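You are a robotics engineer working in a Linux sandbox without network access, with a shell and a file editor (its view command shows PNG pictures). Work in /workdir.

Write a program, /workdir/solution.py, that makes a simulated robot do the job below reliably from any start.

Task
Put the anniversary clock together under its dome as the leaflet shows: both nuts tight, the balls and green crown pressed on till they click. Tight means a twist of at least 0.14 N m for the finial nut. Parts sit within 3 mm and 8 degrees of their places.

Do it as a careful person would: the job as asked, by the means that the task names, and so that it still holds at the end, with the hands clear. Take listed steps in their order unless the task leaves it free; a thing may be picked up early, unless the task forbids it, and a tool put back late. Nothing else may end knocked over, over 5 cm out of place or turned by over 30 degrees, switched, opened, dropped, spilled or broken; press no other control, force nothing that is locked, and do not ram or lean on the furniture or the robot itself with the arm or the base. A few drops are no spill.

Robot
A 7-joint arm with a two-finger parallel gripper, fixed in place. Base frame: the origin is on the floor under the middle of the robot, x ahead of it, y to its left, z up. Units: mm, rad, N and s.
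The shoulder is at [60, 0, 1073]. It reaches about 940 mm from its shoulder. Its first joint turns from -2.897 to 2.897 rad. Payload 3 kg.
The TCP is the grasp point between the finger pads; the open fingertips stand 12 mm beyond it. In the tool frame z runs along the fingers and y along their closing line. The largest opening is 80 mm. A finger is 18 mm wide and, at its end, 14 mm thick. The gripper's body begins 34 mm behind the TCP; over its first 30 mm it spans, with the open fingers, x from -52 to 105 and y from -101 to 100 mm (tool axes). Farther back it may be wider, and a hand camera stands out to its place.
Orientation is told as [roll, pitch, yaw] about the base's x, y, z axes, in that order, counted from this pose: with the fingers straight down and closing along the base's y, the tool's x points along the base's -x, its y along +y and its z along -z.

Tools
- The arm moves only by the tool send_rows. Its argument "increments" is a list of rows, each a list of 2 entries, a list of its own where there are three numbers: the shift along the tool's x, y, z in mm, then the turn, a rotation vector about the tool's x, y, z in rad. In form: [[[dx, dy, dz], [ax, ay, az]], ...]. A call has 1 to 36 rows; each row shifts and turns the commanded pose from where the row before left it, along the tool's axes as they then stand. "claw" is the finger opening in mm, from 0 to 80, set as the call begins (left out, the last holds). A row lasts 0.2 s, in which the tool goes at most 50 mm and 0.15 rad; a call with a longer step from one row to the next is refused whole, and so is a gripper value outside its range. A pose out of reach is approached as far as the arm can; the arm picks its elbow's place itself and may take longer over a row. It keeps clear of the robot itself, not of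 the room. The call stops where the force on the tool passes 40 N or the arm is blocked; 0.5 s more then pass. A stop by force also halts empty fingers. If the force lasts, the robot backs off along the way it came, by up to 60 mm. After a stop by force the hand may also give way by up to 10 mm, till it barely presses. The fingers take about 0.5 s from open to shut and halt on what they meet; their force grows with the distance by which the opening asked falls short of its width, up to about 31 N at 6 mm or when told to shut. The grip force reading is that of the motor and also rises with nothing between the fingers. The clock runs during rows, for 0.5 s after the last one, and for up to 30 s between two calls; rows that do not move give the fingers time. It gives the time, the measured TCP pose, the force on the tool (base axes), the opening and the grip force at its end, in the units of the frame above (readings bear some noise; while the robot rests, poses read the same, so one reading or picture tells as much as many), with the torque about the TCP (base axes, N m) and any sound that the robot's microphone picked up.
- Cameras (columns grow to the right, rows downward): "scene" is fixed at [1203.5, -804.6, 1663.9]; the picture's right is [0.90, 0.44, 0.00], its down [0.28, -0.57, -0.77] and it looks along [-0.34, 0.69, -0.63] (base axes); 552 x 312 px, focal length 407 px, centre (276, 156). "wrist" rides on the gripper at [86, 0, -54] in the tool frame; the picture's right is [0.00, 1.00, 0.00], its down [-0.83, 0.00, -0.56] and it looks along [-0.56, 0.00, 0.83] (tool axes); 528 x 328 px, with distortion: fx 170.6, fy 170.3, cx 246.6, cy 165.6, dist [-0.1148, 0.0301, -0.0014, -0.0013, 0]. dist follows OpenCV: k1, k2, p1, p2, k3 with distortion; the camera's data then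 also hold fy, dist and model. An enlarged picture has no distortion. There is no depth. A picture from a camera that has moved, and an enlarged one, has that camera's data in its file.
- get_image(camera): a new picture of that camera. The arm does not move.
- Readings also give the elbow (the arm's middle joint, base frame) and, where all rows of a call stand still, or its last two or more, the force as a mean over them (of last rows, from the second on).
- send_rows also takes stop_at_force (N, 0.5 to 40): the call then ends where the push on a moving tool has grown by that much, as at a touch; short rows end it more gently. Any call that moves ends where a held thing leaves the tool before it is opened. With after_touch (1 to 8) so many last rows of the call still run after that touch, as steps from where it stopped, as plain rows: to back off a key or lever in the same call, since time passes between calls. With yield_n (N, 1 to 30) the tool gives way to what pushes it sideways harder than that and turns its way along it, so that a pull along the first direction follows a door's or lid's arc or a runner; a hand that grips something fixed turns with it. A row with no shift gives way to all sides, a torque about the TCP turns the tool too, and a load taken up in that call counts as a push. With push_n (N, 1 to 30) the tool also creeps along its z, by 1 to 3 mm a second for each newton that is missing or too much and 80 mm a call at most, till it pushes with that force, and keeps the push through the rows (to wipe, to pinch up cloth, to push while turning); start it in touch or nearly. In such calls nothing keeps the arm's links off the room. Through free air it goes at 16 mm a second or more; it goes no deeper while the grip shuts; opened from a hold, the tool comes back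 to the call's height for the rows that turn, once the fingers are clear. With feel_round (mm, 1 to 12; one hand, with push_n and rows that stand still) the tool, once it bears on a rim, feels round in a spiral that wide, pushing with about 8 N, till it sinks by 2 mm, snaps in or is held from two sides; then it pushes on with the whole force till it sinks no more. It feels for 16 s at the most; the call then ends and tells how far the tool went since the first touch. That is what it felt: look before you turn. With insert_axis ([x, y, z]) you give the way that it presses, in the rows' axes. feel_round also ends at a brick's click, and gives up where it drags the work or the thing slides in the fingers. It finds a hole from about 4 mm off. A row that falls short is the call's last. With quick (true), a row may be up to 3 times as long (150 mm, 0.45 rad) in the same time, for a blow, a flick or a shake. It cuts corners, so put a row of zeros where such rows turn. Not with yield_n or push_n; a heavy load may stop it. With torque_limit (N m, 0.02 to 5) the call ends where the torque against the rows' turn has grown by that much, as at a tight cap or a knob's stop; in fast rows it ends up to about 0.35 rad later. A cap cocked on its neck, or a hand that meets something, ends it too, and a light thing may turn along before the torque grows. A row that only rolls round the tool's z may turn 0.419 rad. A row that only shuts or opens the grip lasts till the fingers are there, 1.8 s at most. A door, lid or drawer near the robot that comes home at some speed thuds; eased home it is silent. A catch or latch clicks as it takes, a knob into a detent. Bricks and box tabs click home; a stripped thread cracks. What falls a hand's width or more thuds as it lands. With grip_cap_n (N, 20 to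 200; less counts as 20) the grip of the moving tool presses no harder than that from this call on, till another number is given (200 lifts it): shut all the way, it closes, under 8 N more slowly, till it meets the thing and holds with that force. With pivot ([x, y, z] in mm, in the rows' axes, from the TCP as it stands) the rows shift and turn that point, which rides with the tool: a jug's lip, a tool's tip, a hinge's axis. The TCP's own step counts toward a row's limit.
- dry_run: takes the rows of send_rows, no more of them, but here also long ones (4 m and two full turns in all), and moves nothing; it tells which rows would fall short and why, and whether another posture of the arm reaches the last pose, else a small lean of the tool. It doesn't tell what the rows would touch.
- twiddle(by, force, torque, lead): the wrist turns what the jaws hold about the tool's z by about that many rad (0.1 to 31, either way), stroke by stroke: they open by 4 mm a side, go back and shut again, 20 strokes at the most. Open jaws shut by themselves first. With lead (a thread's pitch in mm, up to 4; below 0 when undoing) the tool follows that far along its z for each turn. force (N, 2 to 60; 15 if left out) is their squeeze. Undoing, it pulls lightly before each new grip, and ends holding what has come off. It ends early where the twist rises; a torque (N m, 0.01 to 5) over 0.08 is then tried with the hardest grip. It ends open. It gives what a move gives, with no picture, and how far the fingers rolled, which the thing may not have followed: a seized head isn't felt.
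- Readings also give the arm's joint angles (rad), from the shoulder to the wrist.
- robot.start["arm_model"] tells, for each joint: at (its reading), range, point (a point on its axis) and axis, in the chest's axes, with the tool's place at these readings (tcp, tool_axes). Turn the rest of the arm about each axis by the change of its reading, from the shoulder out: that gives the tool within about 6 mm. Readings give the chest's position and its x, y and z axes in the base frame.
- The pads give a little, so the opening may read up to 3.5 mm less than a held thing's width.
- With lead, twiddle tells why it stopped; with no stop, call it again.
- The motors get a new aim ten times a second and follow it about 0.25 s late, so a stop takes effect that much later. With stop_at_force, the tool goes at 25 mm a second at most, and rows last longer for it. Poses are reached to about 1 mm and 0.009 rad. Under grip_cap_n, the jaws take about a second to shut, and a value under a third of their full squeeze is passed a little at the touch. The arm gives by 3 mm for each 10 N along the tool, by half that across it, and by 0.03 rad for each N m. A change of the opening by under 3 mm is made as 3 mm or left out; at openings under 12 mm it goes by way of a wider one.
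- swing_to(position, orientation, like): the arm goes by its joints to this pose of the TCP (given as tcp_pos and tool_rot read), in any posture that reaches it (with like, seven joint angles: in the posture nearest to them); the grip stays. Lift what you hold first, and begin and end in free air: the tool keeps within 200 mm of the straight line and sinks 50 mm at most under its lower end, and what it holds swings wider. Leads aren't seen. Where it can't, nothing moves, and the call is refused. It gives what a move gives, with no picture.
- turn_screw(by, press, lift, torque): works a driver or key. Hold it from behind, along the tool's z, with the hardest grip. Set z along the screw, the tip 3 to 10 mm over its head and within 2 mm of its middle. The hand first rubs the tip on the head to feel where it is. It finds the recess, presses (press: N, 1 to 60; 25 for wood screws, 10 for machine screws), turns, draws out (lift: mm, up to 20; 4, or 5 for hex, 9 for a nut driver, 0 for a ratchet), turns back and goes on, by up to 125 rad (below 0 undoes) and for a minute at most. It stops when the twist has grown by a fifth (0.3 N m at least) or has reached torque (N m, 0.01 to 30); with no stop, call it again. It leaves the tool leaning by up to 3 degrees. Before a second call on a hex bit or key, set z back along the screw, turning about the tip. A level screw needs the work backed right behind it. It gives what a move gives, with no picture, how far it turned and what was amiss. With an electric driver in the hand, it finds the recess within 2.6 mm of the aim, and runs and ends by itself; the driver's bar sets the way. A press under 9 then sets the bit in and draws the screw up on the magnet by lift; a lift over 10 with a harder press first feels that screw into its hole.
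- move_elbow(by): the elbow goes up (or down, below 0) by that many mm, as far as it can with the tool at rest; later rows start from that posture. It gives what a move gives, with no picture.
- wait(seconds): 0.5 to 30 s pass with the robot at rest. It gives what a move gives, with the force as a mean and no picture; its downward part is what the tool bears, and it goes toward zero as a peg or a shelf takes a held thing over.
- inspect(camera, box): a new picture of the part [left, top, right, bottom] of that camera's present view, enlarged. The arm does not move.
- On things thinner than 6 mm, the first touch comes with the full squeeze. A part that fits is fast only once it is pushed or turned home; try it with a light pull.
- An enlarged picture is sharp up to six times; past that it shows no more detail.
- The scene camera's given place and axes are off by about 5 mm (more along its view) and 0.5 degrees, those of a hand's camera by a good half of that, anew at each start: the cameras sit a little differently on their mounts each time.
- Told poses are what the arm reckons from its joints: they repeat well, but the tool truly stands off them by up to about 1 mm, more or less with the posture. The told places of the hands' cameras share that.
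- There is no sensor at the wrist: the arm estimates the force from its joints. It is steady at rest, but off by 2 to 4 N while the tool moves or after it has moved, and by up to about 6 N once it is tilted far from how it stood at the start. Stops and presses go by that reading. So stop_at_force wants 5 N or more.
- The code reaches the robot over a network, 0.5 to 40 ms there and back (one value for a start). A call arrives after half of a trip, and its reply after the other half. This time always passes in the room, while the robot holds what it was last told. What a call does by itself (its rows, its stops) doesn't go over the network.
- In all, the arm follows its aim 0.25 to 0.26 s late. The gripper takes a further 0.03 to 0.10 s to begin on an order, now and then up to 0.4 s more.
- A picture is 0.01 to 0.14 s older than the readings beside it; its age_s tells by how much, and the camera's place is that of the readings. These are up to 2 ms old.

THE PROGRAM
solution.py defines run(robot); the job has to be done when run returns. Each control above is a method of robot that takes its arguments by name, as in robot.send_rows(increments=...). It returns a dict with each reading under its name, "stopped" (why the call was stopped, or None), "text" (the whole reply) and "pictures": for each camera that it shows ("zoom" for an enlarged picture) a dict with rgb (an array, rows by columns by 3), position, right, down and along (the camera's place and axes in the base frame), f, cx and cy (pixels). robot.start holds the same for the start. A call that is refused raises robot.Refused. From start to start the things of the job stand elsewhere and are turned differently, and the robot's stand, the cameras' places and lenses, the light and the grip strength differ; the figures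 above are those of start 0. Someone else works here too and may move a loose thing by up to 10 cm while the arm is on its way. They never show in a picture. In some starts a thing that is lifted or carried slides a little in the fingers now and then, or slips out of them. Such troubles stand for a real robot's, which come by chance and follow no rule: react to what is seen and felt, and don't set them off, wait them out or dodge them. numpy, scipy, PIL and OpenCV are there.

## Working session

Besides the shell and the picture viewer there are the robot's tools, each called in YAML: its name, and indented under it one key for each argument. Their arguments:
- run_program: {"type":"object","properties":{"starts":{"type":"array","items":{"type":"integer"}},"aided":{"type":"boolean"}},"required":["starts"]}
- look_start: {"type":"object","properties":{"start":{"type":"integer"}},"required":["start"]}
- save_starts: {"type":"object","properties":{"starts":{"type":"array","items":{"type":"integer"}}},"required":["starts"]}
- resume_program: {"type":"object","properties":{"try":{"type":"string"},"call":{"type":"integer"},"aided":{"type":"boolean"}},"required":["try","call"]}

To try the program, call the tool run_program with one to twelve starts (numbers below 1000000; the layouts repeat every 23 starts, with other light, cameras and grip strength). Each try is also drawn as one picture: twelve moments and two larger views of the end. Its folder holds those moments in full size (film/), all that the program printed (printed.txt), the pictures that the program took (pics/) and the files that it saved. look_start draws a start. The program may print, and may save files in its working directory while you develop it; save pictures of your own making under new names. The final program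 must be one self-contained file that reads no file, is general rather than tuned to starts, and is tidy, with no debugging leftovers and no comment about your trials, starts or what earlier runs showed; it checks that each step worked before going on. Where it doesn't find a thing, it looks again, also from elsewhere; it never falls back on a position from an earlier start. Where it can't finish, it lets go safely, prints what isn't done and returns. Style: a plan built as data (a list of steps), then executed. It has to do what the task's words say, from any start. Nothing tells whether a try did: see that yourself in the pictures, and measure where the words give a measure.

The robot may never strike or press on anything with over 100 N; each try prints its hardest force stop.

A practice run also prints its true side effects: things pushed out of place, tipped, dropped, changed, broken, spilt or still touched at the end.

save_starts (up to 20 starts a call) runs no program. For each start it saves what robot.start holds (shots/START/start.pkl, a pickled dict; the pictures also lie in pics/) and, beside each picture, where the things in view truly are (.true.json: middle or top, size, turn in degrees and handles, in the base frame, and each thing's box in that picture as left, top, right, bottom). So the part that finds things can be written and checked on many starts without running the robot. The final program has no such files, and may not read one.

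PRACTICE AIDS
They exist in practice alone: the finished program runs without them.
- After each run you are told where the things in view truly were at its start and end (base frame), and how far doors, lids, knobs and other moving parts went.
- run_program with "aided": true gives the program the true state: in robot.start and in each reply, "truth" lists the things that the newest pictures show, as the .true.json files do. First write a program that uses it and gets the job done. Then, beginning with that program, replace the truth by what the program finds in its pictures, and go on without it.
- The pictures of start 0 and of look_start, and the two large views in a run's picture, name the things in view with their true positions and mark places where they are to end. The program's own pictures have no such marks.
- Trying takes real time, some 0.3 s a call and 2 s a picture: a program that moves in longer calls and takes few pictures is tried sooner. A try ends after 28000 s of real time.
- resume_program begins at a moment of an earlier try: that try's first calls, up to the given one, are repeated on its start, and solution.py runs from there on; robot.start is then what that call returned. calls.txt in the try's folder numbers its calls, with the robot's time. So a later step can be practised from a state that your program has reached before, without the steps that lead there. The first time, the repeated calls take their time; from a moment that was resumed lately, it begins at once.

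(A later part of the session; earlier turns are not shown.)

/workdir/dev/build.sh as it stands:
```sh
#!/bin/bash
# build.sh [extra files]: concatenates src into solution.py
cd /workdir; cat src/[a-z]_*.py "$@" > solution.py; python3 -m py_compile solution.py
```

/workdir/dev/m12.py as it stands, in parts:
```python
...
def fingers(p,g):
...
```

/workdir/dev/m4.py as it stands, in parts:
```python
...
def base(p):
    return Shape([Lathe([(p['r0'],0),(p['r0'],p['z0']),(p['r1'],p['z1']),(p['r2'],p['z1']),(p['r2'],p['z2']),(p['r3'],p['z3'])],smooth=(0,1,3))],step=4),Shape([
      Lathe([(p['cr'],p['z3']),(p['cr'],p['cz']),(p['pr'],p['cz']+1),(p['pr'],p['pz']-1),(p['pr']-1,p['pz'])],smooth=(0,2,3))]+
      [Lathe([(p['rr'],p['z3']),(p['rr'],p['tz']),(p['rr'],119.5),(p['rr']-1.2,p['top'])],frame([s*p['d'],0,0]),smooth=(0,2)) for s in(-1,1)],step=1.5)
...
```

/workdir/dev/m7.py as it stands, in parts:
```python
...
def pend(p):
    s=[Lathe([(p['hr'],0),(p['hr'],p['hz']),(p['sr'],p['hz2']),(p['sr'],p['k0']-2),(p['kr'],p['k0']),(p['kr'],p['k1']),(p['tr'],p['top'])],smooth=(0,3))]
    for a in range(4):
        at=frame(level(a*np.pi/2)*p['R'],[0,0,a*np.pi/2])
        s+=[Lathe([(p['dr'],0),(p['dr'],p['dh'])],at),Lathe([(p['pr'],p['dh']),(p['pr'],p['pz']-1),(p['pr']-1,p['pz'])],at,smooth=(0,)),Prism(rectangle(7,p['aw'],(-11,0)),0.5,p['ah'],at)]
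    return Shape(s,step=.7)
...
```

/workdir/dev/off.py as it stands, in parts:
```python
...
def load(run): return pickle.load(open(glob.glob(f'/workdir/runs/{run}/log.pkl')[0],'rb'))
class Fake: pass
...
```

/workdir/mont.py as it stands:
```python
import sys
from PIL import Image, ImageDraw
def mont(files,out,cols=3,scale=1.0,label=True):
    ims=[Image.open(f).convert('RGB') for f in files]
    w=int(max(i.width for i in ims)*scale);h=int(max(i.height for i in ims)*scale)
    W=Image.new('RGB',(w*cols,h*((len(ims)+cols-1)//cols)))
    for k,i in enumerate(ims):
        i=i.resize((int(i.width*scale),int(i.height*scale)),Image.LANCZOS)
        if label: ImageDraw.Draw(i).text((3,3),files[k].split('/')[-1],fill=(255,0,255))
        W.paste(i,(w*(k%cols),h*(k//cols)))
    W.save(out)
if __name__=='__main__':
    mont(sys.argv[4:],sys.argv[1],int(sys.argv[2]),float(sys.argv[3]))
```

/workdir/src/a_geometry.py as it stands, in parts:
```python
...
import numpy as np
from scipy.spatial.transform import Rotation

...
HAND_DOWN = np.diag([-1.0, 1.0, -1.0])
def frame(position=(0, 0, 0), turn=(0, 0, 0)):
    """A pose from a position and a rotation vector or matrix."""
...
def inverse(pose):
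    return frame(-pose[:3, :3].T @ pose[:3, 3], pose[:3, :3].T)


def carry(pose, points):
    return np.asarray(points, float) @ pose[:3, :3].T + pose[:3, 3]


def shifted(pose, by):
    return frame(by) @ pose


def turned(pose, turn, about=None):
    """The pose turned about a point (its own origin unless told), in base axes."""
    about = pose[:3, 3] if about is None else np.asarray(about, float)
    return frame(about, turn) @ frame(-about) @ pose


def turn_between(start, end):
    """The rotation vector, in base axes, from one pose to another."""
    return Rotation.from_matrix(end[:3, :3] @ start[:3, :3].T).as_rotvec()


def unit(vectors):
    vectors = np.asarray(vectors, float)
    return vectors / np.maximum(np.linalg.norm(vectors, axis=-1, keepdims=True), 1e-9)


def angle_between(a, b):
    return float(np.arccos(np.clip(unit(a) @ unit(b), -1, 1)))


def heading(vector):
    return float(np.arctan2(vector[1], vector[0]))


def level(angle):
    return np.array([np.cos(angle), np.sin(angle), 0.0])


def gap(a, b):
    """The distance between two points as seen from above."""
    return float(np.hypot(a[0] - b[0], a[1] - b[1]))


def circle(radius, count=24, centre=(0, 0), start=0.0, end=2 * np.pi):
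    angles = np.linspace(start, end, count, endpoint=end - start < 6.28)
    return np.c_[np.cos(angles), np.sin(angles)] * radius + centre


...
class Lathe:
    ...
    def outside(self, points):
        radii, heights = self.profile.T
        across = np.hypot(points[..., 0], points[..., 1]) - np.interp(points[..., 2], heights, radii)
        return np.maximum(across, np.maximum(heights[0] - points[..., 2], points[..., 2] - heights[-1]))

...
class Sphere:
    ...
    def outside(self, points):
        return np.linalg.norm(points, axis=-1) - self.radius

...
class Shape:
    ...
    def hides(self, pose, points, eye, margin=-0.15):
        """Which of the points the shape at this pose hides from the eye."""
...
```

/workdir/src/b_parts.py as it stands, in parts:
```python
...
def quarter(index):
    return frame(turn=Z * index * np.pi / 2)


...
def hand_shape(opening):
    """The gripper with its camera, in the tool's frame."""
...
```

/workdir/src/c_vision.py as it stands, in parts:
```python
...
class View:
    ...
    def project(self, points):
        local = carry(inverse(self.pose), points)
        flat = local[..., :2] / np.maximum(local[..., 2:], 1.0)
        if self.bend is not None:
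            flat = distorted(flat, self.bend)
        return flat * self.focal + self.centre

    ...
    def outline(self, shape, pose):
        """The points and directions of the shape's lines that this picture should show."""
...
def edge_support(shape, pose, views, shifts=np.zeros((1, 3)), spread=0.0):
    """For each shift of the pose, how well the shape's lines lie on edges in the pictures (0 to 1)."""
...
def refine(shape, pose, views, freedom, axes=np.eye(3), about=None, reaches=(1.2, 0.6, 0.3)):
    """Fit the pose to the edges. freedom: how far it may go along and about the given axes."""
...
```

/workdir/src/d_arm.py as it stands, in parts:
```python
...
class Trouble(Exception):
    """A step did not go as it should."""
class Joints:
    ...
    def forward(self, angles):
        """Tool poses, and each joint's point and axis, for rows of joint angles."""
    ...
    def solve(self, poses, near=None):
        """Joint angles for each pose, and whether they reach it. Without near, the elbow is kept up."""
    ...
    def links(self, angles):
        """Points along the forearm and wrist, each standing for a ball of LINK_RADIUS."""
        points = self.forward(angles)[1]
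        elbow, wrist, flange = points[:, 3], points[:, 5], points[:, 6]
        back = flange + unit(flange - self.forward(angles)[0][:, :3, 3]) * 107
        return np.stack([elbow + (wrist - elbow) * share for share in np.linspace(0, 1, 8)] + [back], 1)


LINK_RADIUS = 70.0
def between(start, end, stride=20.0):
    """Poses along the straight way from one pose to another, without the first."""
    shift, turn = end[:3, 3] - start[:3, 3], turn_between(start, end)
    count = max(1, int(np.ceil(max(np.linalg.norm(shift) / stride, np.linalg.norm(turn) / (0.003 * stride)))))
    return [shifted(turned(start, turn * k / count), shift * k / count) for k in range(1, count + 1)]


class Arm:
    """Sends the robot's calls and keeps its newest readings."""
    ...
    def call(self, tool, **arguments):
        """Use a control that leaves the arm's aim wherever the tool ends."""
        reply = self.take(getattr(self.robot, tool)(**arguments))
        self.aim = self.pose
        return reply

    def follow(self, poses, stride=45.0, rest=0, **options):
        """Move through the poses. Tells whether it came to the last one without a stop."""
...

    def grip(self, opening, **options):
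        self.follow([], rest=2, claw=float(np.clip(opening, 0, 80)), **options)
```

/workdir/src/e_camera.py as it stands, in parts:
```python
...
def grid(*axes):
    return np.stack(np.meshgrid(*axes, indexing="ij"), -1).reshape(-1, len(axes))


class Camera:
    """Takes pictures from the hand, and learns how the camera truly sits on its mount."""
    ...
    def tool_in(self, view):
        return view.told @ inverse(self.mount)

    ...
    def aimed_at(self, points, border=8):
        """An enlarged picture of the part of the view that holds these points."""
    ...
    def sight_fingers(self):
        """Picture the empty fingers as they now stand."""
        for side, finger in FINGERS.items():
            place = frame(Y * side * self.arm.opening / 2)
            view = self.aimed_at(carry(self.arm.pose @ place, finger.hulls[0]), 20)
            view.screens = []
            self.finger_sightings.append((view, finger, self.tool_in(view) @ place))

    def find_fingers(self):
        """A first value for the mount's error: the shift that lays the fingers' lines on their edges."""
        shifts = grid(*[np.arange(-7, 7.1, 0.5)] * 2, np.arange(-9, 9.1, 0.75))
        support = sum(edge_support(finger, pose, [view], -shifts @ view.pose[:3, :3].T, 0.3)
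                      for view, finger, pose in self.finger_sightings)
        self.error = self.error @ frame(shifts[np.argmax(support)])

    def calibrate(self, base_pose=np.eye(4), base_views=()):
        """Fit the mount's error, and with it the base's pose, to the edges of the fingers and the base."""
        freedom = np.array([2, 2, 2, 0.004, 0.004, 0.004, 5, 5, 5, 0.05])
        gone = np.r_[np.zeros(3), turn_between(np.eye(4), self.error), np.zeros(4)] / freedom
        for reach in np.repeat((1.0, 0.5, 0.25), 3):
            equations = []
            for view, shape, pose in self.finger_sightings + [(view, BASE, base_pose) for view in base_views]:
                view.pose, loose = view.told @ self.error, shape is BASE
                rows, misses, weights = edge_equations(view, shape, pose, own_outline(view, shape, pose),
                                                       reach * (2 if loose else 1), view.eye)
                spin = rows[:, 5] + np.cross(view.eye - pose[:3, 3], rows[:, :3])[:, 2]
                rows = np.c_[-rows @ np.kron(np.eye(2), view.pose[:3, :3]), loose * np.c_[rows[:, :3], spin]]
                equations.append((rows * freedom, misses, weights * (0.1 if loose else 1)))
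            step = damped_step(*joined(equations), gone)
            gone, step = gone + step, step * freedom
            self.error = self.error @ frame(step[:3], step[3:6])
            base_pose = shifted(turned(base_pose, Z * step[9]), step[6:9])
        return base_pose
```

```bash
cd /workdir && python3 - <<'E'
p='src/b_parts.py';s=open(p).read()
import re
for n in 'BASE PENDULUM BALL FOOT PILLAR PLATFORM NUT MOVEMENT CROWN DOME BOARD REST LEAFLET'.split():
    s=re.sub(r'^%s = Shape'%n,'%s_SHAPE = Shape'%n,s,flags=re.M)
open(p,'w').write(s)
p='src/e_camera.py';s=open(p).read()
s=s.replace('(view, BASE, base_pose)','(view, BASE_SHAPE, base_pose)').replace('shape is BASE\n','shape is BASE_SHAPE\n')
open(p,'w').write(s)
p='src/d_arm.py';s=open(p).read()
s=s.replace('''    def grip(self, opening, **options):''','''    def swing(self, pose, angles):
        """Go to the pose by the joints, ending in the given posture. Tells whether it came there."""
        orientation = Rotation.from_matrix(pose[:3, :3] @ HAND_DOWN).as_euler("xyz")
        try:
            self.call("swing_to", position=pose[:3, 3].tolist(), orientation=orientation.tolist(), like=angles.tolist())
        except self.robot.Refused:
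            return self.follow([pose])
        if self.reply["stopped"]:
            return False
        self.aim = pose
        return True

    def grip(self, opening, **options):''')
open(p,'w').write(s)
E
cat > src/f_room.py <<'E'


# ---------------------------------------------------------------------------
# Kinds of things, the ways to hold them, and what is known to stand where
# ---------------------------------------------------------------------------

ROUND = 24


@dataclass(eq=False)
class Hold:
    """A way to hold a part: the tool's pose in the part's frame, and the part's width there."""
    pose: np.ndarray
    width: float
    cost: float = 0.0


def holds(point, width, leans, depths, spins=range(0, 360, 360 // ROUND), cost=0.0):
    """Holds across a part's axis. The hand spins about the axis and leans (degrees) about its closing line;
    the gripped point lies one of the depths beyond the TCP, the first being the best."""
    return [Hold(frame(point, Z * np.radians(spin)) @ frame(turn=Y * np.radians(lean))
                 @ frame(turn=HAND_DOWN) @ frame(-Z * depth), width, cost + 0.05 * abs(depth - depths[0]))
            for spin in spins for lean in leans for depth in depths]


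@dataclass(eq=False)
class Kind:
    name: str
    shape: Shape
    count: int = 1
    turns: int = ROUND
    holds: list = field(default_factory=list)
    berth: float = 0.0


BASE = Kind("base", BASE_SHAPE, turns=2)
PENDULUM = Kind("pendulum", PENDULUM_SHAPE, turns=4, holds=holds(Z * 46, 14.5, (0, -15, 15, -30, 30, 45), (3.5,)))
BALL = Kind("ball", BALL_SHAPE, 4, holds=holds(Z * 8.5, 19, (0, -15, 15, -25, 25, 35), (5, 7.5)))
FOOT = Kind("foot", FOOT_SHAPE, 2, holds=holds(Z * 6, 21, (0, -15, 15, -30, 30, 40), (7.5, 9.5)))
PILLAR = Kind("pillar", PILLAR_SHAPE, 2, holds=holds(Z * 53, 15.7, (0, -15, 15, -30, 30, 45, 60, -60, 90, -90), (3.5, 6)))
PLATFORM = Kind("platform", PLATFORM_SHAPE, turns=2,
                holds=holds(Z * 2, 34, (0, -15, 15, -30, 30), (11, 12.5), (0, 180)))
NUT = Kind("nut", NUT_SHAPE, 2, holds=holds(Z * 6.4, 19, (0, -90, 90), (3.5, 7))
           + holds(Z * 6.4, 19, (-75, 75, -60, 60, 45, -45), (5, 7.5), cost=1.0))
MOVEMENT = Kind("movement", MOVEMENT_SHAPE, turns=2, holds=holds(Z * 52, 30, (0, -15, 15, -30, 30), (3.5,), (0, 180)))
CROWN = Kind("crown", CROWN_SHAPE, holds=holds(Z * 5.5, 16.2, (0, -90, 90), (3.5, 5, 7))
             + holds(Z * 5.5, 16.2, (-75, 75, -60, 60, 45, -45), (5, 7.5), cost=1.0))
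DOME = Kind("dome", DOME_SHAPE, berth=6, holds=holds(Z * 228.5, 23.6, (0, -15, 15, -30, 30, 45, -45, 60, -60), (3.5,)))
BOARD = Kind("board", BOARD_SHAPE, turns=2, berth=0.5)
REST = Kind("rest", REST_SHAPE, turns=2, berth=0.5)
LEAFLET = Kind("leaflet", LEAFLET_SHAPE, turns=1, berth=10)


@dataclass(eq=False)
class Thing:
    kind: Kind
    pose: np.ndarray
    built: bool = False

    @property
    def middle(self):
        return carry(self.pose, self.kind.shape.middle)

    @property
    def corners(self):
        return carry(self.pose, np.concatenate(self.kind.shape.hulls))

    @property
    def tilt(self):
        return angle_between(self.pose[:3, 2], Z)


class Room:
    """The things on the table, and the one in the hand with its pose in the tool's frame."""

    def __init__(self):
        self.table = 740.0
        self.things = []
        self.held, self.grasp = None, None

    def all(self, kind, built=None):
        return [thing for thing in self.things if thing.kind is kind and built in (None, thing.built)]

    def one(self, kind):
        return self.all(kind)[0]

    def standing(self, *without):
        return [thing for thing in self.things if thing is not self.held and thing not in without]


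class Obstacles:
    """Things and the table, as something to keep clear of."""

    FAR = 25.0

    def __init__(self, things, table):
        self.table = table
        self.things = [(thing, thing.middle, carry(thing.pose, thing.kind.shape.skin)) for thing in things]

    def clearance(self, shape, pose):
        """The least gap between the shape at this pose and the things."""
        middle, least = carry(pose, shape.middle), self.FAR
        for thing, centre, skin in self.things:
            if np.linalg.norm(centre - middle) < shape.radius + thing.kind.shape.radius + self.FAR:
                least = min(least, shape.outside(pose, skin, least + thing.kind.berth).min() - thing.kind.berth)
        return least

    def headroom(self, shape, poses):
        """The gap between the shape and the table at each pose, less an allowance for errors in its turn."""
        corners = np.concatenate(shape.hulls)
        heights = poses[..., 2, :3] @ corners.T + poses[..., 2, 3:] - 0.025 * np.linalg.norm(corners, axis=1)
        return heights.min(-1) - self.table

    def link_clearance(self, links):
        """The least gap between the forearm, given as points, and the table or the things."""
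        least = links[..., 2].min() - self.table
        for thing, centre, skin in self.things:
            near = links[np.linalg.norm(links - centre, axis=-1) < thing.kind.shape.radius + LINK_RADIUS + self.FAR]
            if len(near):
                least = min(least, cdist(near, skin[::4]).min() - thing.kind.berth)
        return least - LINK_RADIUS
E
cat > src/g_planner.py <<'E'


# ---------------------------------------------------------------------------
# Planning: holds, viewpoints and routes
# ---------------------------------------------------------------------------

HOVER, LIFT, RETREAT = 70.0, 50.0, 50.0


def backed(pose, by):
    return pose @ frame(-Z * by)


def raised(pose, by):
    return shifted(pose, Z * by)


def hand_at(position, yaw, pitch=0.0):
    """A tool pose; with no pitch the fingers point down and the camera looks toward yaw."""
    return frame(position, Z * yaw) @ frame(turn=Y * pitch) @ frame(turn=HAND_DOWN)


@dataclass(eq=False)
class Seat:
    """Where a part is to be let go, and from how high above that it has to come straight down."""
    pose: np.ndarray
    travel: float
    cost: float = 0.0


@dataclass(eq=False)
class Access:
    """How the hand gets at a part: its pose and opening, and the arm's posture."""
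    pose: np.ndarray
    angles: np.ndarray
    opening: float
    cost: float


@dataclass(eq=False)
class Move:
    hold: Hold
    seat: Seat
    take: Access
    put: Access


class Planner:
    def __init__(self, arm, camera, room):
        self.arm, self.joints, self.camera, self.room = arm, arm.joints, camera, room

    def obstacles(self, *without):
        return Obstacles(self.room.standing(*without), self.room.table)

    def postures(self, poses):
        """For each tool pose the joint angles, and a cost that is infinite where it can't be reached."""
        flat = np.reshape(poses, (-1, 4, 4))
        _, first, back = np.unique(np.round(flat.reshape(-1, 16), 2) + 0.0, axis=0, return_index=True, return_inverse=True)
        flat = flat[first]
        angles, costs = np.zeros((len(flat), 7)), np.full(len(flat), np.inf)
        above = (Obstacles([], self.room.table).headroom(hand_shape(30), flat) > 0) & (flat[:, 2, 2] < 0.2)
        if above.any():
            angles[above], reached = self.joints.solve(flat[above])
            slack = np.minimum(angles - self.joints.low, self.joints.high - angles)[above]
            cost = (0.4 * np.arccos(np.clip(-flat[above, 2, 2], -1, 1)) + 12 * (np.maximum(0.35 - slack, 0) ** 2).sum(1)
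                    + np.abs(angles[above]) @ (0, 0, 0.5, 0, 0.15, 0, 0))
            costs[above] = np.where(reached, cost, np.inf)
        return angles[back.ravel()].reshape(*np.shape(poses)[:-2], 7), costs[back.ravel()].reshape(np.shape(poses)[:-2])

    def access(self, pose, angles, width, others, part, rise):
        """Check the ways along the fingers and straight up from a hold; None where they are blocked."""
        along = [backed(pose, by) for by in (0, 15, 35, HOVER)]
        above = [raised(pose, by) for by in np.linspace(0, rise, 2 + int(rise / 30))[1:]]
        best = None
        for spare in (7.0, 3.5):
            hand = hand_shape(min(round(width + 2 * spare), 80))
            least = spare
            for obstacles, path in ((others, along + above), (part, along)):
                for step in path:
                    least = min(least, obstacles.clearance(hand, step)) if least > 0.8 else least
            if least > 0.8 and (best is None or least > best[0]):
                best = least, spare
            if least >= 3.5:
                break
        if best is None:
            return None
        ends, reached = self.joints.solve([along[-1], above[-1]], angles)
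        if not reached.all() or others.link_clearance(self.joints.links(np.r_[ends, [angles]])) < 0:
            return None
        return Access(pose, angles, min(width + 2 * best[1], 80), 0.25 * max(4 - best[0], 0) ** 2)

    def move(self, thing, seats, choices=None):
        """The best way to bring a thing to one of the seats; None where there is none."""
        in_hand, kind = thing is self.room.held, thing.kind
        choices = [self.room.grasp] if in_hand else choices or kind.holds
        others = self.obstacles(thing)
        grips = np.array([hold.pose for hold in choices])
        take_angles, take_costs = (np.array([self.arm.angles]), np.zeros(1)) if in_hand else self.postures(thing.pose @ grips)
        usable = np.flatnonzero(np.isfinite(take_costs))
        goals = [Seat(seat.pose @ frame(turn=Z * 2 * np.pi * k / kind.turns), seat.travel, seat.cost)
                 for seat in seats for k in range(kind.turns)]
        if not len(usable) or not goals:
            return None
        puts = np.array([goal.pose for goal in goals])[:, None] @ grips[usable]
        put_angles, costs = self.postures(puts)
        costs = (costs + (take_costs + [hold.cost for hold in choices])[usable] + [[goal.cost] for goal in goals]
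                 + 0.04 * np.abs(put_angles - take_angles[usable]).sum(-1))
        known = {}

        def checked(pose, angles, width, place, rise):
            key = (np.round(pose, 1) + 0.0).tobytes()
            if key not in known:
                known[key] = self.access(pose, angles, width, others, Obstacles([Thing(kind, place)], 0), rise)
            return known[key]

        best, least = None, np.inf
        for row, column in zip(*np.unravel_index(np.argsort(costs, axis=None), costs.shape)):
            if costs[row, column] >= least:
                break
            goal, index = goals[row], usable[column]
            hold = choices[index]
            take = (Access(self.arm.pose, self.arm.angles, hold.width, 0.0) if in_hand
                    else checked(thing.pose @ hold.pose, take_angles[index], hold.width, thing.pose, LIFT))
            put = take and checked(puts[row, column], put_angles[row, column], hold.width, goal.pose, goal.travel + LIFT)
            if put and costs[row, column] + take.cost + put.cost < least:
                best, least = Move(hold, goal, take, put), costs[row, column] + take.cost + put.cost
        return best

    def bodies(self):
        """The shapes that move with the tool, with their poses in its frame."""
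        hand = [(hand_shape(round(self.arm.opening)), np.eye(4))]
        return hand + ([(self.room.held.kind.shape, inverse(self.room.grasp.pose))] if self.room.held else [])

    def room_at(self, obstacles, poses, angles, enough=0.0):
        """The least gap round the arm and what it holds at these poses; it stops counting under enough."""
        poses = np.reshape(poses, (-1, 4, 4))
        least = min([obstacles.link_clearance(self.joints.links(angles)) + 10]
                    + [obstacles.headroom(shape, poses @ place).min() for shape, place in self.bodies()])
        for pose, (shape, place) in itertools.product(poses, self.bodies()):
            if least >= enough:
                least = min(least, obstacles.clearance(shape, pose @ place))
        return least

    def viewpoints(self, thing, distance, count, pitches=(0.0, -0.3, 0.3)):
        """Up to count tool poses, with their postures, that show the thing from directions well apart."""
        target, mount = thing.middle, self.camera.mount
        outward = heading(target - self.joints.shoulder)
        poses = np.array([hand_at((0, 0, 0), outward + yaw, pitch)
                          for yaw in np.radians(range(0, 360, 30)) for pitch in pitches for _ in range(3)])
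        ranges = distance + np.resize([0, 50, 120], len(poses))
        sights = poses[:, :3, :3] @ mount[:3, :3] @ unit([0, -0.1, 1])
        poses[:, :3, 3] = target - sights * ranges[:, None] - poses[:, :3, :3] @ mount[:3, 3]
        angles, costs = self.postures(poses)
        costs = (0.3 * costs + (ranges - distance) / 100 + 0.05 * np.abs(angles - self.arm.angles).sum(1)
                 + np.tile(np.repeat(0.15 * np.arange(len(pitches)), 3), 12))
        dots = carry(thing.pose, thing.kind.shape.skin[::max(1, len(thing.kind.shape.skin) // 20)])
        obstacles, chosen, checked = self.obstacles(), [], set()
        while len(chosen) < count and np.isfinite(costs).any():
            index = int(np.argmin(costs))
            if index in checked:
                chosen.append((poses[index], angles[index]))
                costs = costs + 6 * np.maximum(sights @ sights[index] - 0.45, 0) ** 2
                costs[index] = np.inf
            elif self.room_at(obstacles, poses[index], angles[index], 12) < 12:
                costs[index] = np.inf
            else:
                eye = (poses[index] @ mount)[:3, 3]
                costs[index] += 3 * np.any([other.kind.shape.hides(other.pose, dots, eye)
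                                            for other in self.room.standing(thing)] or [[0]], axis=0).mean()
                checked.add(index)
        return chosen

    def route(self, goal, angles):
        """Poses and postures from here to the goal: straight up, across by the joints, straight down."""
        start, obstacles = self.arm.aim, self.obstacles()
        lowest, fallback = min(start[2, 3], goal[2, 3]), (1.0, None)
        for height, inward in itertools.product(lowest + np.array([0, 40, 90, 150, 220, 300, 380]), (0, 100, 200)):
            vias = [shifted(pose, Z * max(height - pose[2, 3], 0) - inward * level(heading(pose[:3, 3] - self.joints.shoulder))
                            * (gap(pose[:3, 3], self.joints.shoulder) > 600)) for pose in (start, goal)]
            ends, reached = self.joints.solve(vias, [self.arm.angles, angles])
            if not reached.all():
                continue
            count = int(np.abs((ends[1] - ends[0]) * (1, 1, 1, 1, 0.4, 0.4, 0.25)).max() / 0.03) + 2
            swing = np.linspace(*ends, count)
            across = self.joints.forward(swing)[0]
            least = self.room_at(obstacles, across, swing, fallback[0])
            for pose, via, posture in zip((start, goal), vias, ends):
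                if least > fallback[0]:
                    own = self.room_at(obstacles, pose, posture)
                    leg = self.room_at(obstacles, between(pose, via, 25), posture, fallback[0])
                    least = min(least, leg if leg < min(own, 5) - 0.5 else least)
            if least > fallback[0]:
                fallback = least, (vias, swing)
            if least > 15:
                break
        return fallback[1]

    def travel(self, goal, angles=None):
        """Bring the tool to a pose in free air."""
        angles = self.joints.solve(goal)[0][0] if angles is None else self.joints.solve(goal, angles)[0][0]
        route = self.route(goal, angles)
        if route is None:
            raise Trouble("there is no clear way for the arm")
        (up, over), swing = route
        pieces = int(np.abs((swing[-1] - swing[0]) * (1, 1, 1, 1, 0.7, 0.7, 0.5)).max() / 0.8) + 1
        stops = np.linspace(swing[0], swing[-1], pieces + 1)[1:]
        poses = list(self.joints.forward(stops)[0][:-1]) + [over]
        if not (self.arm.move(up) and all(self.arm.swing(pose, posture) for pose, posture in zip(poses, stops))
                and self.arm.move(goal)):
            raise Trouble(f"the arm was stopped on its way ({self.arm.reply['stopped']})")
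E
python3 - <<'E'
p='/workdir/src/d_arm.py';s=open(p).read()
s=s.replace('''    def swing(self, pose''','''    def move(self, pose, stride=40.0, **options):
        return np.allclose(pose, self.aim, atol=1e-3) or self.follow([pose], stride, **options)

    def swing(self, pose''')
open(p,'w').write(s)
p='/workdir/src/a_geometry.py';s=open(p).read()
s=s.replace('from scipy.spatial.transform','from scipy.spatial.distance import cdist\nfrom scipy.spatial.transform')
open(p,'w').write(s)
E
cat >> dev/off.py <<'E'
exec(open('/workdir/dev/aid.py').read())
E
cat > dev/aid.py <<'E'

NAMES={'clock base':BASE,'pendulum':PENDULUM,'pillar foot':FOOT,'clock pillar':PILLAR,'clock platform':PLATFORM,'clock movement':MOVEMENT,'glass dome':DOME,'pendulum ball':BALL,'finial nut':NUT,'clock crown':CROWN,'clock parts board':BOARD,'platform rest':REST}
def true_things(truth):
    out=[]
    for t in {(t['name'],tuple(t['centre'])):t for t in truth}.values():
        k=NAMES[t['name']];R=Rotation.from_euler('ZY',[t['yaw'],t['tilt']],degrees=True).as_matrix()
        pose=frame(np.array(t['centre'])-R@np.array([0,0,t['size'][2]/2]),R)
        if t['tilt']==0: pose[2,3]=t['foot_top_z'][0]
        out.append(Thing(k,pose))
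    return out
E
cat > dev/t2.py <<'E'
from off import *
import time
s=int(sys.argv[1])
d=pickle.load(open(f'../shots/{s}/start.pkl','rb'));r=Fake();r.start=d
arm=Arm(r);cam=Camera(r,arm);room=Room();pl=Planner(arm,cam,room)
room.things=true_things([t for c in('scene','wrist') for t in json.load(open(f'../shots/{s}/pics/000_{c}.true.json'))['things']])
t0=time.time();print({k.name:len(k.shape.skin) for k in NAMES.values()},time.time()-t0)
B=room.one(BASE).pose
def do(kind,seats):
    th=room.all(kind,False)[0];t0=time.time()
    vp=pl.viewpoints(th,170,2);t1=time.time()
    m=pl.move(th,seats);t2=time.time()
    if m is None: print(kind.name,'NONE',t2-t1);th.pose=seats[0].pose;th.built=True;return
    rt=pl.route(backed(m.take.pose,HOVER),m.take.angles);t3=time.time()
    tl=lambda p:round(np.degrees(angle_between(p[:3,2],-Z)))
    print(kind.name,'views',len(vp),'tilt',tl(m.take.pose),tl(m.put.pose),'open',m.take.opening,m.put.opening,'cost %.2f %.2f'%(m.take.cost,m.put.cost),'seat',m.seat.cost,m.put.angles,'t %.1f %.1f %.1f'%(t1-t0,t2-t1,t3-t2),rt is not None)
    arm.aim=arm.pose=raised(m.put.pose,80);arm.angles=m.put.angles
    th.pose=m.seat.pose;th.built=True;return m
do(PENDULUM,[Seat(B@frame(Z*33.3),26)])
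for k in (1,3): do(BALL,[Seat(B@frame(Z*33.3)@quarter(k)@frame((26,0,4.8)),9)])
for sd in (-1,1): do(FOOT,[Seat(B@frame((48*sd,0,30.5+h)),90-h,h/40) for h in (0,30,60)])
for sd in (-1,1): do(PILLAR,[Seat(B@frame((48*sd,0,42.5)),79)])
do(PLATFORM,[Seat(B@frame(Z*104.5),17)])
for sd in (-1,1): do(NUT,[Seat(B@frame((48*sd,0,117)),5)])
do(MOVEMENT,[Seat(B@frame(Z*108.5),10)])
do(CROWN,[Seat(B@frame(Z*179.5),9)])
do(DOME,[Seat(B@frame(Z*21),190)])
E
cd dev && python3 t2.py 5
```

```text
{'base': 3663, 'pendulum': 1929, 'foot': 650, 'pillar': 978, 'platform': 1270, 'movement': 1952, 'dome': 8402, 'ball': 1310, 'nut': 1006, 'crown': 965, 'board': 846, 'rest': 438} 0.08017134666442871
pendulum views 2 tilt 0 0 open 28.5 28.5 cost 0.00 0.00 seat 0.0 [ 0.37  0.44  0.    2.19  0.    0.51 -1.9 ] t 0.0 0.1 0.0 True
ball views 2 tilt 15 15 open 33.0 33.0 cost 0.00 0.02 seat 0.0 [ 0.34  0.46 -0.03  2.39 -0.56  0.04 -2.44] t 0.0 0.9 0.0 True
ball views 2 tilt 15 15 open 33.0 33.0 cost 0.00 0.00 seat 0.0 [ 0.32  0.64  0.    1.88  0.13  0.87 -2.83] t 0.0 0.6 0.1 True
foot views 2 tilt 0 0 open 35.0 35.0 cost 0.00 0.00 seat 1.5 [0.28 0.35 0.   2.27 0.   0.53 0.11] t 0.0 2.0 0.1 True
foot views 2 tilt 0 0 open 35.0 35.0 cost 0.00 0.00 seat 1.5 [ 0.44  0.44  0.    2.11  0.    0.59 -2.61] t 0.0 2.2 0.1 True
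pillar views 2 tilt 0 0 open 29.7 29.7 cost 0.00 0.00 seat 0.0 [ 0.28  0.36  0.    2.27  0.    0.51 -0.94] t 0.0 0.1 0.0 True
pillar views 2 tilt 0 0 open 29.7 29.7 cost 0.00 0.00 seat 0.0 [ 0.44  0.45  0.    2.11  0.    0.58 -0.26] t 0.0 0.1 0.0 True
platform views 2 tilt 0 0 open 48.0 48.0 cost 0.00 0.00 seat 0.0 [ 0.37  0.36  0.    2.2   0.    0.58 -1.12] t 0.0 0.0 0.1 True
nut views 2 tilt 0 90 open 33.0 33.0 cost 0.00 0.00 seat 0.0 [-0.07  0.99  0.01  1.46  0.93  2.03 -2.59] t 0.0 0.1 0.1 True
nut views 2 tilt 0 90 open 33.0 33.0 cost 0.00 0.00 seat 0.0 [ 0.8   1.01 -0.01  1.41 -1.07  1.96 -0.62] t 0.0 0.2 0.3 True
movement views 2 tilt 0 0 open 44.0 44.0 cost 0.00 0.00 seat 0.0 [ 0.37  0.26  0.    2.19  0.    0.68 -1.12] t 0.0 0.1 0.2 True
crown NONE 0.24733710289001465
dome views 2 tilt 0 0 open 37.6 37.6 cost 1.96 1.96 seat 0.0 [ 0.37  0.11  0.    2.14  0.    0.89 -1.9 ] t 0.1 3.8 0.0 True
```

```bash
cd /workdir && python3 - <<'E'
p='src/f_room.py';s=open(p).read()
s=s.replace('''CROWN = Kind("crown", CROWN_SHAPE, holds=holds(Z * 5.5, 16.2, (0, -90, 90), (3.5, 5, 7))
             + holds(Z * 5.5, 16.2, (-75, 75, -60, 60, 45, -45), (5, 7.5), cost=1.0))''','''CROWN = Kind("crown", CROWN_SHAPE, holds=holds(Z * 11, 16.2, (0, -90, 90), (3.5, 5.5, 7))
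             + holds(Z * 10, 16.2, (-75, 75, -60, 60, 45, -45), (5.5, 8), cost=1.0))''')
s=s.replace('''    def __init__(self, things, table):
        self.table = table
        self.things = [(thing, thing.middle, carry(thing.pose, thing.kind.shape.skin)) for thing in things]
''','''    def __init__(self, things, table, berths=True):
        self.table = table
        self.things = [(thing.middle, thing.kind.shape.radius, carry(thing.pose, thing.kind.shape.skin),
                        thing.kind.berth * berths) for thing in things]
''')
s=s.replace('''        for thing, centre, skin in self.things:
            if np.linalg.norm(centre - middle) < shape.radius + thing.kind.shape.radius + self.FAR:
                least = min(least, shape.outside(pose, skin, least + thing.kind.berth).min() - thing.kind.berth)''','''        for centre, radius, skin, berth in self.things:
            if np.linalg.norm(centre - middle) < shape.radius + radius + self.FAR:
                least = min(least, shape.outside(pose, skin, least + berth).min() - berth)''')
s=s.replace('''        for thing, centre, skin in self.things:
            near = links[np.linalg.norm(links - centre, axis=-1) < thing.kind.shape.radius + LINK_RADIUS + self.FAR]
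            if len(near):
                least = min(least, cdist(near, skin[::4]).min() - thing.kind.berth)''','''        for centre, radius, skin, berth in self.things:
            near = links[np.linalg.norm(links - centre, axis=-1) < radius + LINK_RADIUS + self.FAR]
            if len(near):
                least = min(least, cdist(near, skin[::4]).min() - berth)''')
open(p,'w').write(s)
p='src/g_planner.py';s=open(p).read()
s=s.replace("Obstacles([Thing(kind, place)], 0), rise)","Obstacles([Thing(kind, place)], 0, False), rise)")
open(p,'w').write(s)
E
cat > src/i_eyes.py <<'E'


# ---------------------------------------------------------------------------
# Measuring things from close by
# ---------------------------------------------------------------------------

def flat_grid(reach, step, first=X, second=Y):
    steps = np.arange(-reach, reach + step / 2, step)
    return grid(steps, steps) @ np.array([first, second])


def best_match(shape, poses, views, shifts, spread):
    """The pose and shift, out of all pairs, whose lines lie best on edges; the far ones count a little less."""
    leaning = 1 - 0.05 * (shifts ** 2).sum(1) / max((shifts ** 2).sum(1).max(), 1e-9)
    support = np.array([edge_support(shape, pose, views, shifts, spread) * leaning for pose in poses])
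    row, column = np.unravel_index(np.argmax(support), support.shape)
    return shifted(poses[row], shifts[column])


class Eyes:
    def __init__(self, arm, camera, room, planner):
        self.arm, self.camera, self.room, self.planner = arm, camera, room, planner

    def look_at(self, thing, border=12):
        """An enlarged picture of the thing from where the hand is."""
        view = self.camera.aimed_at(thing.corners, border)
        if self.room.held:
            self.room.held.pose = self.camera.tool_in(view) @ inverse(self.room.grasp.pose)
        view.screens += [(other.kind.shape, other.pose) for other in self.room.things
                         if other is not thing and other.kind is not DOME]
        return view

    def look_round(self, thing, count, distance=None, **options):
        views = []
        for pose, angles in self.planner.viewpoints(thing, distance or 140 + 1.5 * thing.kind.shape.radius, count, **options):
            self.planner.travel(pose, angles)
            views.append(self.look_at(thing))
        return views

    def locate(self, thing, views, reach=6.0):
        """Fit a standing thing to the pictures. Gives the pose, and how well it agrees with them."""
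        shape, pose = thing.kind.shape, thing.pose
        spins = [0] if thing.kind.turns == ROUND and thing.tilt < 0.1 else np.array([0, -1, 1, -2, 2]) * 1.2 / shape.radius
        pose = best_match(shape, [turned(pose, Z * spin, thing.middle) for spin in spins], views, flat_grid(reach, 0.5), 0.4)
        lean = 0.0 if thing.tilt < 0.05 or thing.kind is BALL else 0.03
        pose = refine(shape, pose, views, [2, 2, 0.7, lean, lean, 0.1 * (len(spins) > 1)])
        return pose, edge_support(shape, pose, views)[0]

    def check_held(self):
        """Measure how the held part sits in the fingers. Tells how well it agrees with the picture."""
        thing = self.room.held
        thing.pose = self.arm.pose @ inverse(self.room.grasp.pose)
        view = self.look_at(thing)
        shape, tool = thing.kind.shape, self.camera.tool_in(view)
        swings = [0] if thing.kind is BALL else np.array([0, -1, 1, -2, 2, -3, 3]) * 1.2 / shape.radius
        pads = carry(tool, Z * 3.5)
        pose = best_match(shape, [turned(thing.pose, tool[:3, 1] * swing, pads) for swing in swings], [view],
                          flat_grid(4, 0.5, tool[:3, 0], tool[:3, 2]), 0.3)
        swing = 0.0 if thing.kind is BALL else 1.0
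        thing.pose = refine(shape, pose, [view], [1.5, 0.2, 1.5, 0.01 * swing, 0.05 * swing, 0.01 * swing], tool[:3, :3], pads)
        self.room.grasp = Hold(inverse(thing.pose) @ tool, self.room.grasp.width)
        self.last = view
        return edge_support(shape, thing.pose, [view])[0]
E
cat > dev/x1.py <<'E'

import pickle
from PIL import Image
np.set_printoptions(precision=2,suppress=True,linewidth=170)
def draw(view,items,k=1):
    im=view.rgb.copy()
    for sh,pose in items:
        p,_=view.outline(sh,pose);px=view.project(p)
        for u,v in px: cv2.circle(im,(int(u*8),int(v*8)),5,(255,0,255),-1,cv2.LINE_AA,3)
    return im[::-1,::-1]
def err(a,b): 
    return np.r_[a[:3,3]-b[:3,3],np.degrees(turn_between(b,a))]
class X1:
    def __init__(s,robot):
        s.robot=robot;s.arm=Arm(robot);s.cam=Camera(robot,s.arm);s.room=Room();s.pl=Planner(s.arm,s.cam,s.room);s.eyes=Eyes(s.arm,s.cam,s.room,s.pl);s.n=0
    def save(s,view,th,tag):
        s.n+=1;Image.fromarray(draw(view,[(th.kind.shape,th.pose)])).save(f'o{s.n:03d}_{th.kind.name}_{tag}.png')
    def truth(s,name):
        r=s.robot.get_image(camera='wrist')
        print('   truth',[(t['centre'],t['yaw'],t['tilt'],t['foot_top_z']) for t in r['truth'] if NAMES[t['name']] is name])
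    def begin(s):
        arm,cam,room=s.arm,s.cam,s.room
        room.things=true_things(s.robot.start['truth'])
        cam.sight_fingers();arm.grip(24);cam.sight_fingers();cam.find_fingers();cam.calibrate()
        b=room.one(BASE);V=s.eyes.look_round(b,3,260)
        b.pose,sup=s.eyes.locate(b,V);b.pose=cam.calibrate(b.pose,V);b.built=True
        dz=b.pose[2,3]-740;room.table=b.pose[2,3]
        for t in room.things:
            if t is not b: t.pose=raised(t.pose,dz)
        print('cal',cam.error[:3,3],turn_between(np.eye(4),cam.error)*1000,b.pose[:3,3],sup)
    def tell(s,tag,goal=None):
        r=s.arm.reply;print('  ',tag,'stop',r['stopped'],'F',s.arm.force,'w',r['grip_width'],r['grip_force'],'' if goal is None else err(s.arm.pose,goal),{k:v for k,v in r.items() if 'sound' in k or 'heard' in k})
    def pick(s,th,seats,choices=None,measure=True):
        arm,room,pl,eyes=s.arm,s.room,s.pl,s.eyes
        V=[]
        if measure:
            V=eyes.look_round(th,1);old=th.pose;th.pose,sup=eyes.locate(th,V);print(th.kind.name,'seen',err(th.pose,old),round(sup,2))
        m=pl.move(th,seats,choices);s.move=m
        arm.grip(m.take.opening);pl.travel(backed(m.take.pose,HOVER),m.take.angles)
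        v=eyes.look_at(th);old=th.pose;th.pose,sup=eyes.locate(th,[v]+V,3);print('   hover',err(th.pose,old),round(sup,2),'tilt',np.degrees(angle_between(m.take.pose[:3,2],-Z)).round());s.save(v,th,'hover')
        if sup<0.3: print('LOST?');s.truth(th.kind)
        g=th.pose@m.hold.pose
        arm.follow([backed(g,25)],20);arm.follow([g],5,stop_at_force=10);s.tell('at',g)
        arm.grip(0);s.tell('shut',g)
        room.held,room.grasp=th,Hold(inverse(th.pose)@arm.pose,m.hold.width);th.built=False
        arm.follow([raised(arm.aim,LIFT)],12);s.tell('lifted')
        old=room.grasp.pose;sup=eyes.check_held();print('   held',err(inverse(room.grasp.pose),inverse(old)),inverse(room.grasp.pose)[:3,3],round(sup,2));s.save(eyes.last,th,'held')
    def hover(s,carrier,seats_of):
        arm,room,pl,eyes=s.arm,s.room,s.pl,s.eyes;th=room.held
        m=s.move;rel=inverse(carrier.pose)@m.seat.pose
        pl.travel(raised(m.seat.pose@room.grasp.pose,m.seat.travel+35),m.put.angles)
        old=room.grasp.pose;sup=eyes.check_held();print('   held',err(inverse(room.grasp.pose),inverse(old)),round(sup,2))
        v=eyes.look_at(carrier);old=carrier.pose;carrier.pose,sup=eyes.locate(carrier,[v],3);print('   carrier',err(carrier.pose,old),round(sup,2));s.save(v,carrier,'carrier')
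        s.seat=carrier.pose@rel;s.goal=s.seat@room.grasp.pose
        arm.follow([raised(s.goal,m.seat.travel+3)],10);s.tell('above',raised(s.goal,m.seat.travel+3))
    def down(s,to,stride=2,force=10):
        s.arm.follow([raised(s.goal,to)],stride,stop_at_force=force);s.tell(f'down {to}',s.goal)
        extra=[l for l in s.arm.reply['text'].split('\n') if 'click' in l or 'sound' in l or 'hear' in l]
        if extra: print(extra)
    def release(s,back=RETREAT):
        arm,room=s.arm,s.room;th=room.held
        arm.grip(s.move.put.opening);room.held=None;th.pose=s.seat;th.built=True
        arm.follow([backed(arm.aim,back)],15);s.tell('back')
        v=s.eyes.look_at(th);p,sup=s.eyes.locate(th,[v],2);print('   after',err(p,th.pose),round(sup,2));s.save(v,th,'after');s.truth(th.kind)
E
cat > dev/x2.py <<'E'

def run(robot):
    x=X1(robot);x.begin();room=x.room;arm=x.arm;base=room.one(BASE);pend=room.one(PENDULUM)
    x.pick(pend,[Seat(base.pose@frame(Z*33.3),26)]);x.hover(base,None);x.down(15);x.down(-4);print(arm.reply['text'],list(arm.reply));x.release()
    for k in (1,3):
        b=room.all(BALL,False)[0]
        k0=round((heading(base.pose[:3,0])-heading(pend.pose[:3,0]))/(np.pi/2))
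        x.pick(b,[Seat(pend.pose@quarter(k+k0)@frame((26,0,4.8)),9)]);x.hover(pend,None);x.down(-3,1)
        for z in (-3,-6,-9): x.down(z,1,30)
        print(arm.reply['text']);arm.follow([x.goal],3);x.release()
    for sd in (-1,1):
        f=room.all(FOOT,False)[0]
        x.pick(f,[Seat(base.pose@frame((48*sd,0,30.5+h)),90.5-h,h/40) for h in (0,60)]);x.hover(base,None);x.down(0);x.release();f.pose=base.pose@frame((48*sd,0,30.5))
    for sd in (-1,1):
        x.pick(room.all(PILLAR,False)[0],[Seat(base.pose@frame((48*sd,0,42.5)),78.5)]);x.hover(base,None);x.down(65);x.down(-3,4);x.release()
    pf=room.one(PLATFORM)
    x.pick(pf,[Seat(base.pose@frame(Z*104.5),16.5)]);x.hover(base,None);x.down(-3);x.release()
    for sd in (-1,1):
        x.pick(room.all(NUT,False)[0],[Seat(pf.pose@frame((48*sd,0,12)),4.5)]);x.hover(pf,None);x.down(-8,1,7);x.seat=arm.pose@inverse(room.grasp.pose);x.release()
E
dev/build.sh dev/aid.py dev/x1.py dev/x2.py
```

```text
(no output)
```

run_program:
  starts: [5]
  aided: true

```text
start 5: the program crashed; ended at 11 s after 12 calls; force stops 0; side effects: none; picture: runs/011_start5/film.png
truly, at the start (base frame, mm): clock base middle [580.0, 199.0, 801.0], turned 85.0 degrees; pendulum middle [518.0, 408.0, 769.0], turned -107.0 degrees; pillar foot middle [602.0, 315.0, 746.0], turned 174.0 degrees; clock pillar middle [278.0, 394.0, 771.0], turned -13.0 degrees; pillar foot middle [451.0, 299.0, 746.0], turned 17.0 degrees; clock pillar middle [621.0, 460.0, 771.0], turned 78.0 degrees; clock platform middle [520.0, -83.0, 747.0], turned -53.0 degrees; clock movement middle [361.0, -266.0, 781.0], turned 60.0 degrees; glass dome middle [569.0, -256.0, 860.0], turned 63.0 degrees; pendulum ball middle [415.0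, 567.0, 749.0], turned -149.0 degrees; pendulum ball middle [320.0, 533.0, 749.0], turned -101.0 degrees; pendulum ball middle [404.0, 266.0, 749.0], turned -138.0 degrees; pendulum ball middle [376.0, 113.0, 749.0], turned 10.0 degrees; finial nut middle [325.0, -194.0, 749.0], turned 88.0 degrees; finial nut middle [493.0, 18.0, 749.0], turned 169.0 degrees; clock crown middle [667.0, 476.0, 748.0], turned 82.0 degrees
truly, at the end (base frame, mm): clock base middle [580.0, 199.0, 801.0], turned 85.0 degrees; pendulum middle [518.0, 408.0, 769.0], turned -107.0 degrees; pillar foot middle [602.0, 315.0, 746.0], turned 174.0 degrees; clock pillar middle [278.0, 394.0, 771.0], turned -13.0 degrees; pillar foot middle [451.0, 299.0, 746.0], turned 17.0 degrees; clock pillar middle [621.0, 460.0, 771.0], turned 78.0 degrees; clock platform middle [520.0, -83.0, 747.0], turned -53.0 degrees; clock movement middle [361.0, -266.0, 781.0], turned 60.0 degrees; glass dome middle [569.0, -256.0, 860.0], turned 63.0 degrees; pendulum ball middle [415.0, 567.0, 749.0], turned -149.0 degrees; pendulum ball middle [320.0, 533.0, 749.0], turned -101.0 degrees; pendulum ball middle [404.0, 266.0, 749.0], turned -138.0 degrees; pendulum ball middle [376.0, 113.0, 749.0], turned 10.0 degrees; finial nut middle [325.0, -194.0, 749.0], turned 88.0 degrees; finial nut middle [493.0, 18.0, 749.0], turned 169.0 degrees; clock crown middle [667.0, 476.0, 748.0], turned 82.0 degrees
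Traceback (most recent call last):
  File "solution.py", line 1218, in run
    x=X1(robot);x.begin();room=x.room;arm=x.arm;base=room.one(BASE);pend=room.one(PENDULUM)
                ~~~~~~~^^
  File "solution.py", line 1177, in begin
    b.pose,sup=s.eyes.locate(b,V);b.pose=cam.calibrate(b.pose,V);b.built=True
                                         ~~~~~~~~~~~~~^^^^^^^^^^
  File "solution.py", line 737, in calibrate
    rows, misses, weights = edge_equations(view, shape, pose, own_outline(view, shape, pose),
                            ~~~~~~~~~~~~~~^^^^^^^^^^^^^^^^^^^^^^^^^^^^^^^^^^^^^^^^^^^^^^^^^^^
  File "solution.py", line 472, in edge_equations
    offsets, trust = view.edge_offsets(pixels, normals, max(reach * scale, 1.0))
                     ~~~~~~~~~~~~~~~~~^^^^^^^^^^^^^^^^^^^^^^^^^^^^^^^^^^^^^^^^^^
  File "solution.py", line 432, in edge_offsets
    profile = sum(sample(soft, lines + side * beside) for side in (-1, 0, 1)) / 3
              ~~~^^^^^^^^^^^^^^^^^^^^^^^^^^^^^^^^^^^^^^^^^^^^^^^^^^^^^^^^^^^^
  File "solution.py", line 432, in <genexpr>
    profile = sum(sample(soft, lines + side * beside) for side in (-1, 0, 1)) / 3
                  ~~~~~~^^^^^^^^^^^^^^^^^^^^^^^^^^^^^
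  File "solution.py", line 345, in sample
    values = cv2.remap(image, padded, None, cv2.INTER_LINEAR, borderMode=cv2.BORDER_REPLICATE)
cv2.error: OpenCV(4.12.0) /io/opencv/modules/imgproc/src/imgwarp.cpp:1703: error: (-215:Assertion failed) !_map1.empty() in function 'remap'
```

```bash
cd /workdir && cat runs/011_start5/calls.txt | cut -c1-220; python3 mont.py pics/m.png 4 0.5 runs/011_start5/pics/0*[1-9]_*.png runs/011_start5/pics/010*.png
```

```text
1 0.0 s inspect
2 0.0 s inspect
3 1.4 s send_rows
4 1.4 s inspect
5 1.4 s inspect
6 3.3 s swing_to
7 3.3 s inspect
8 6.1 s swing_to
9 8.9 s swing_to
10 8.9 s inspect
11 11.2 s swing_to
12 11.2 s inspectTraceback (most recent call last):
  File "/workdir/mont.py", line 13, in <module>
    mont(sys.argv[4:],sys.argv[1],int(sys.argv[2]),float(sys.argv[3]))
    ~~~~^^^^^^^^^^^^^^^^^^^^^^^^^^^^^^^^^^^^^^^^^^^^^^^^^^^^^^^^^^^^^^
  File "/workdir/mont.py", line 4, in mont
    ims=[Image.open(f).convert('RGB') for f in files]
         ~~~~~~~~~~^^^
    fp = builtins.open(filename, "rb")
FileNotFoundError: [Errno 2] No such file or directory: 'runs/011_start5/pics/010*.png'
```

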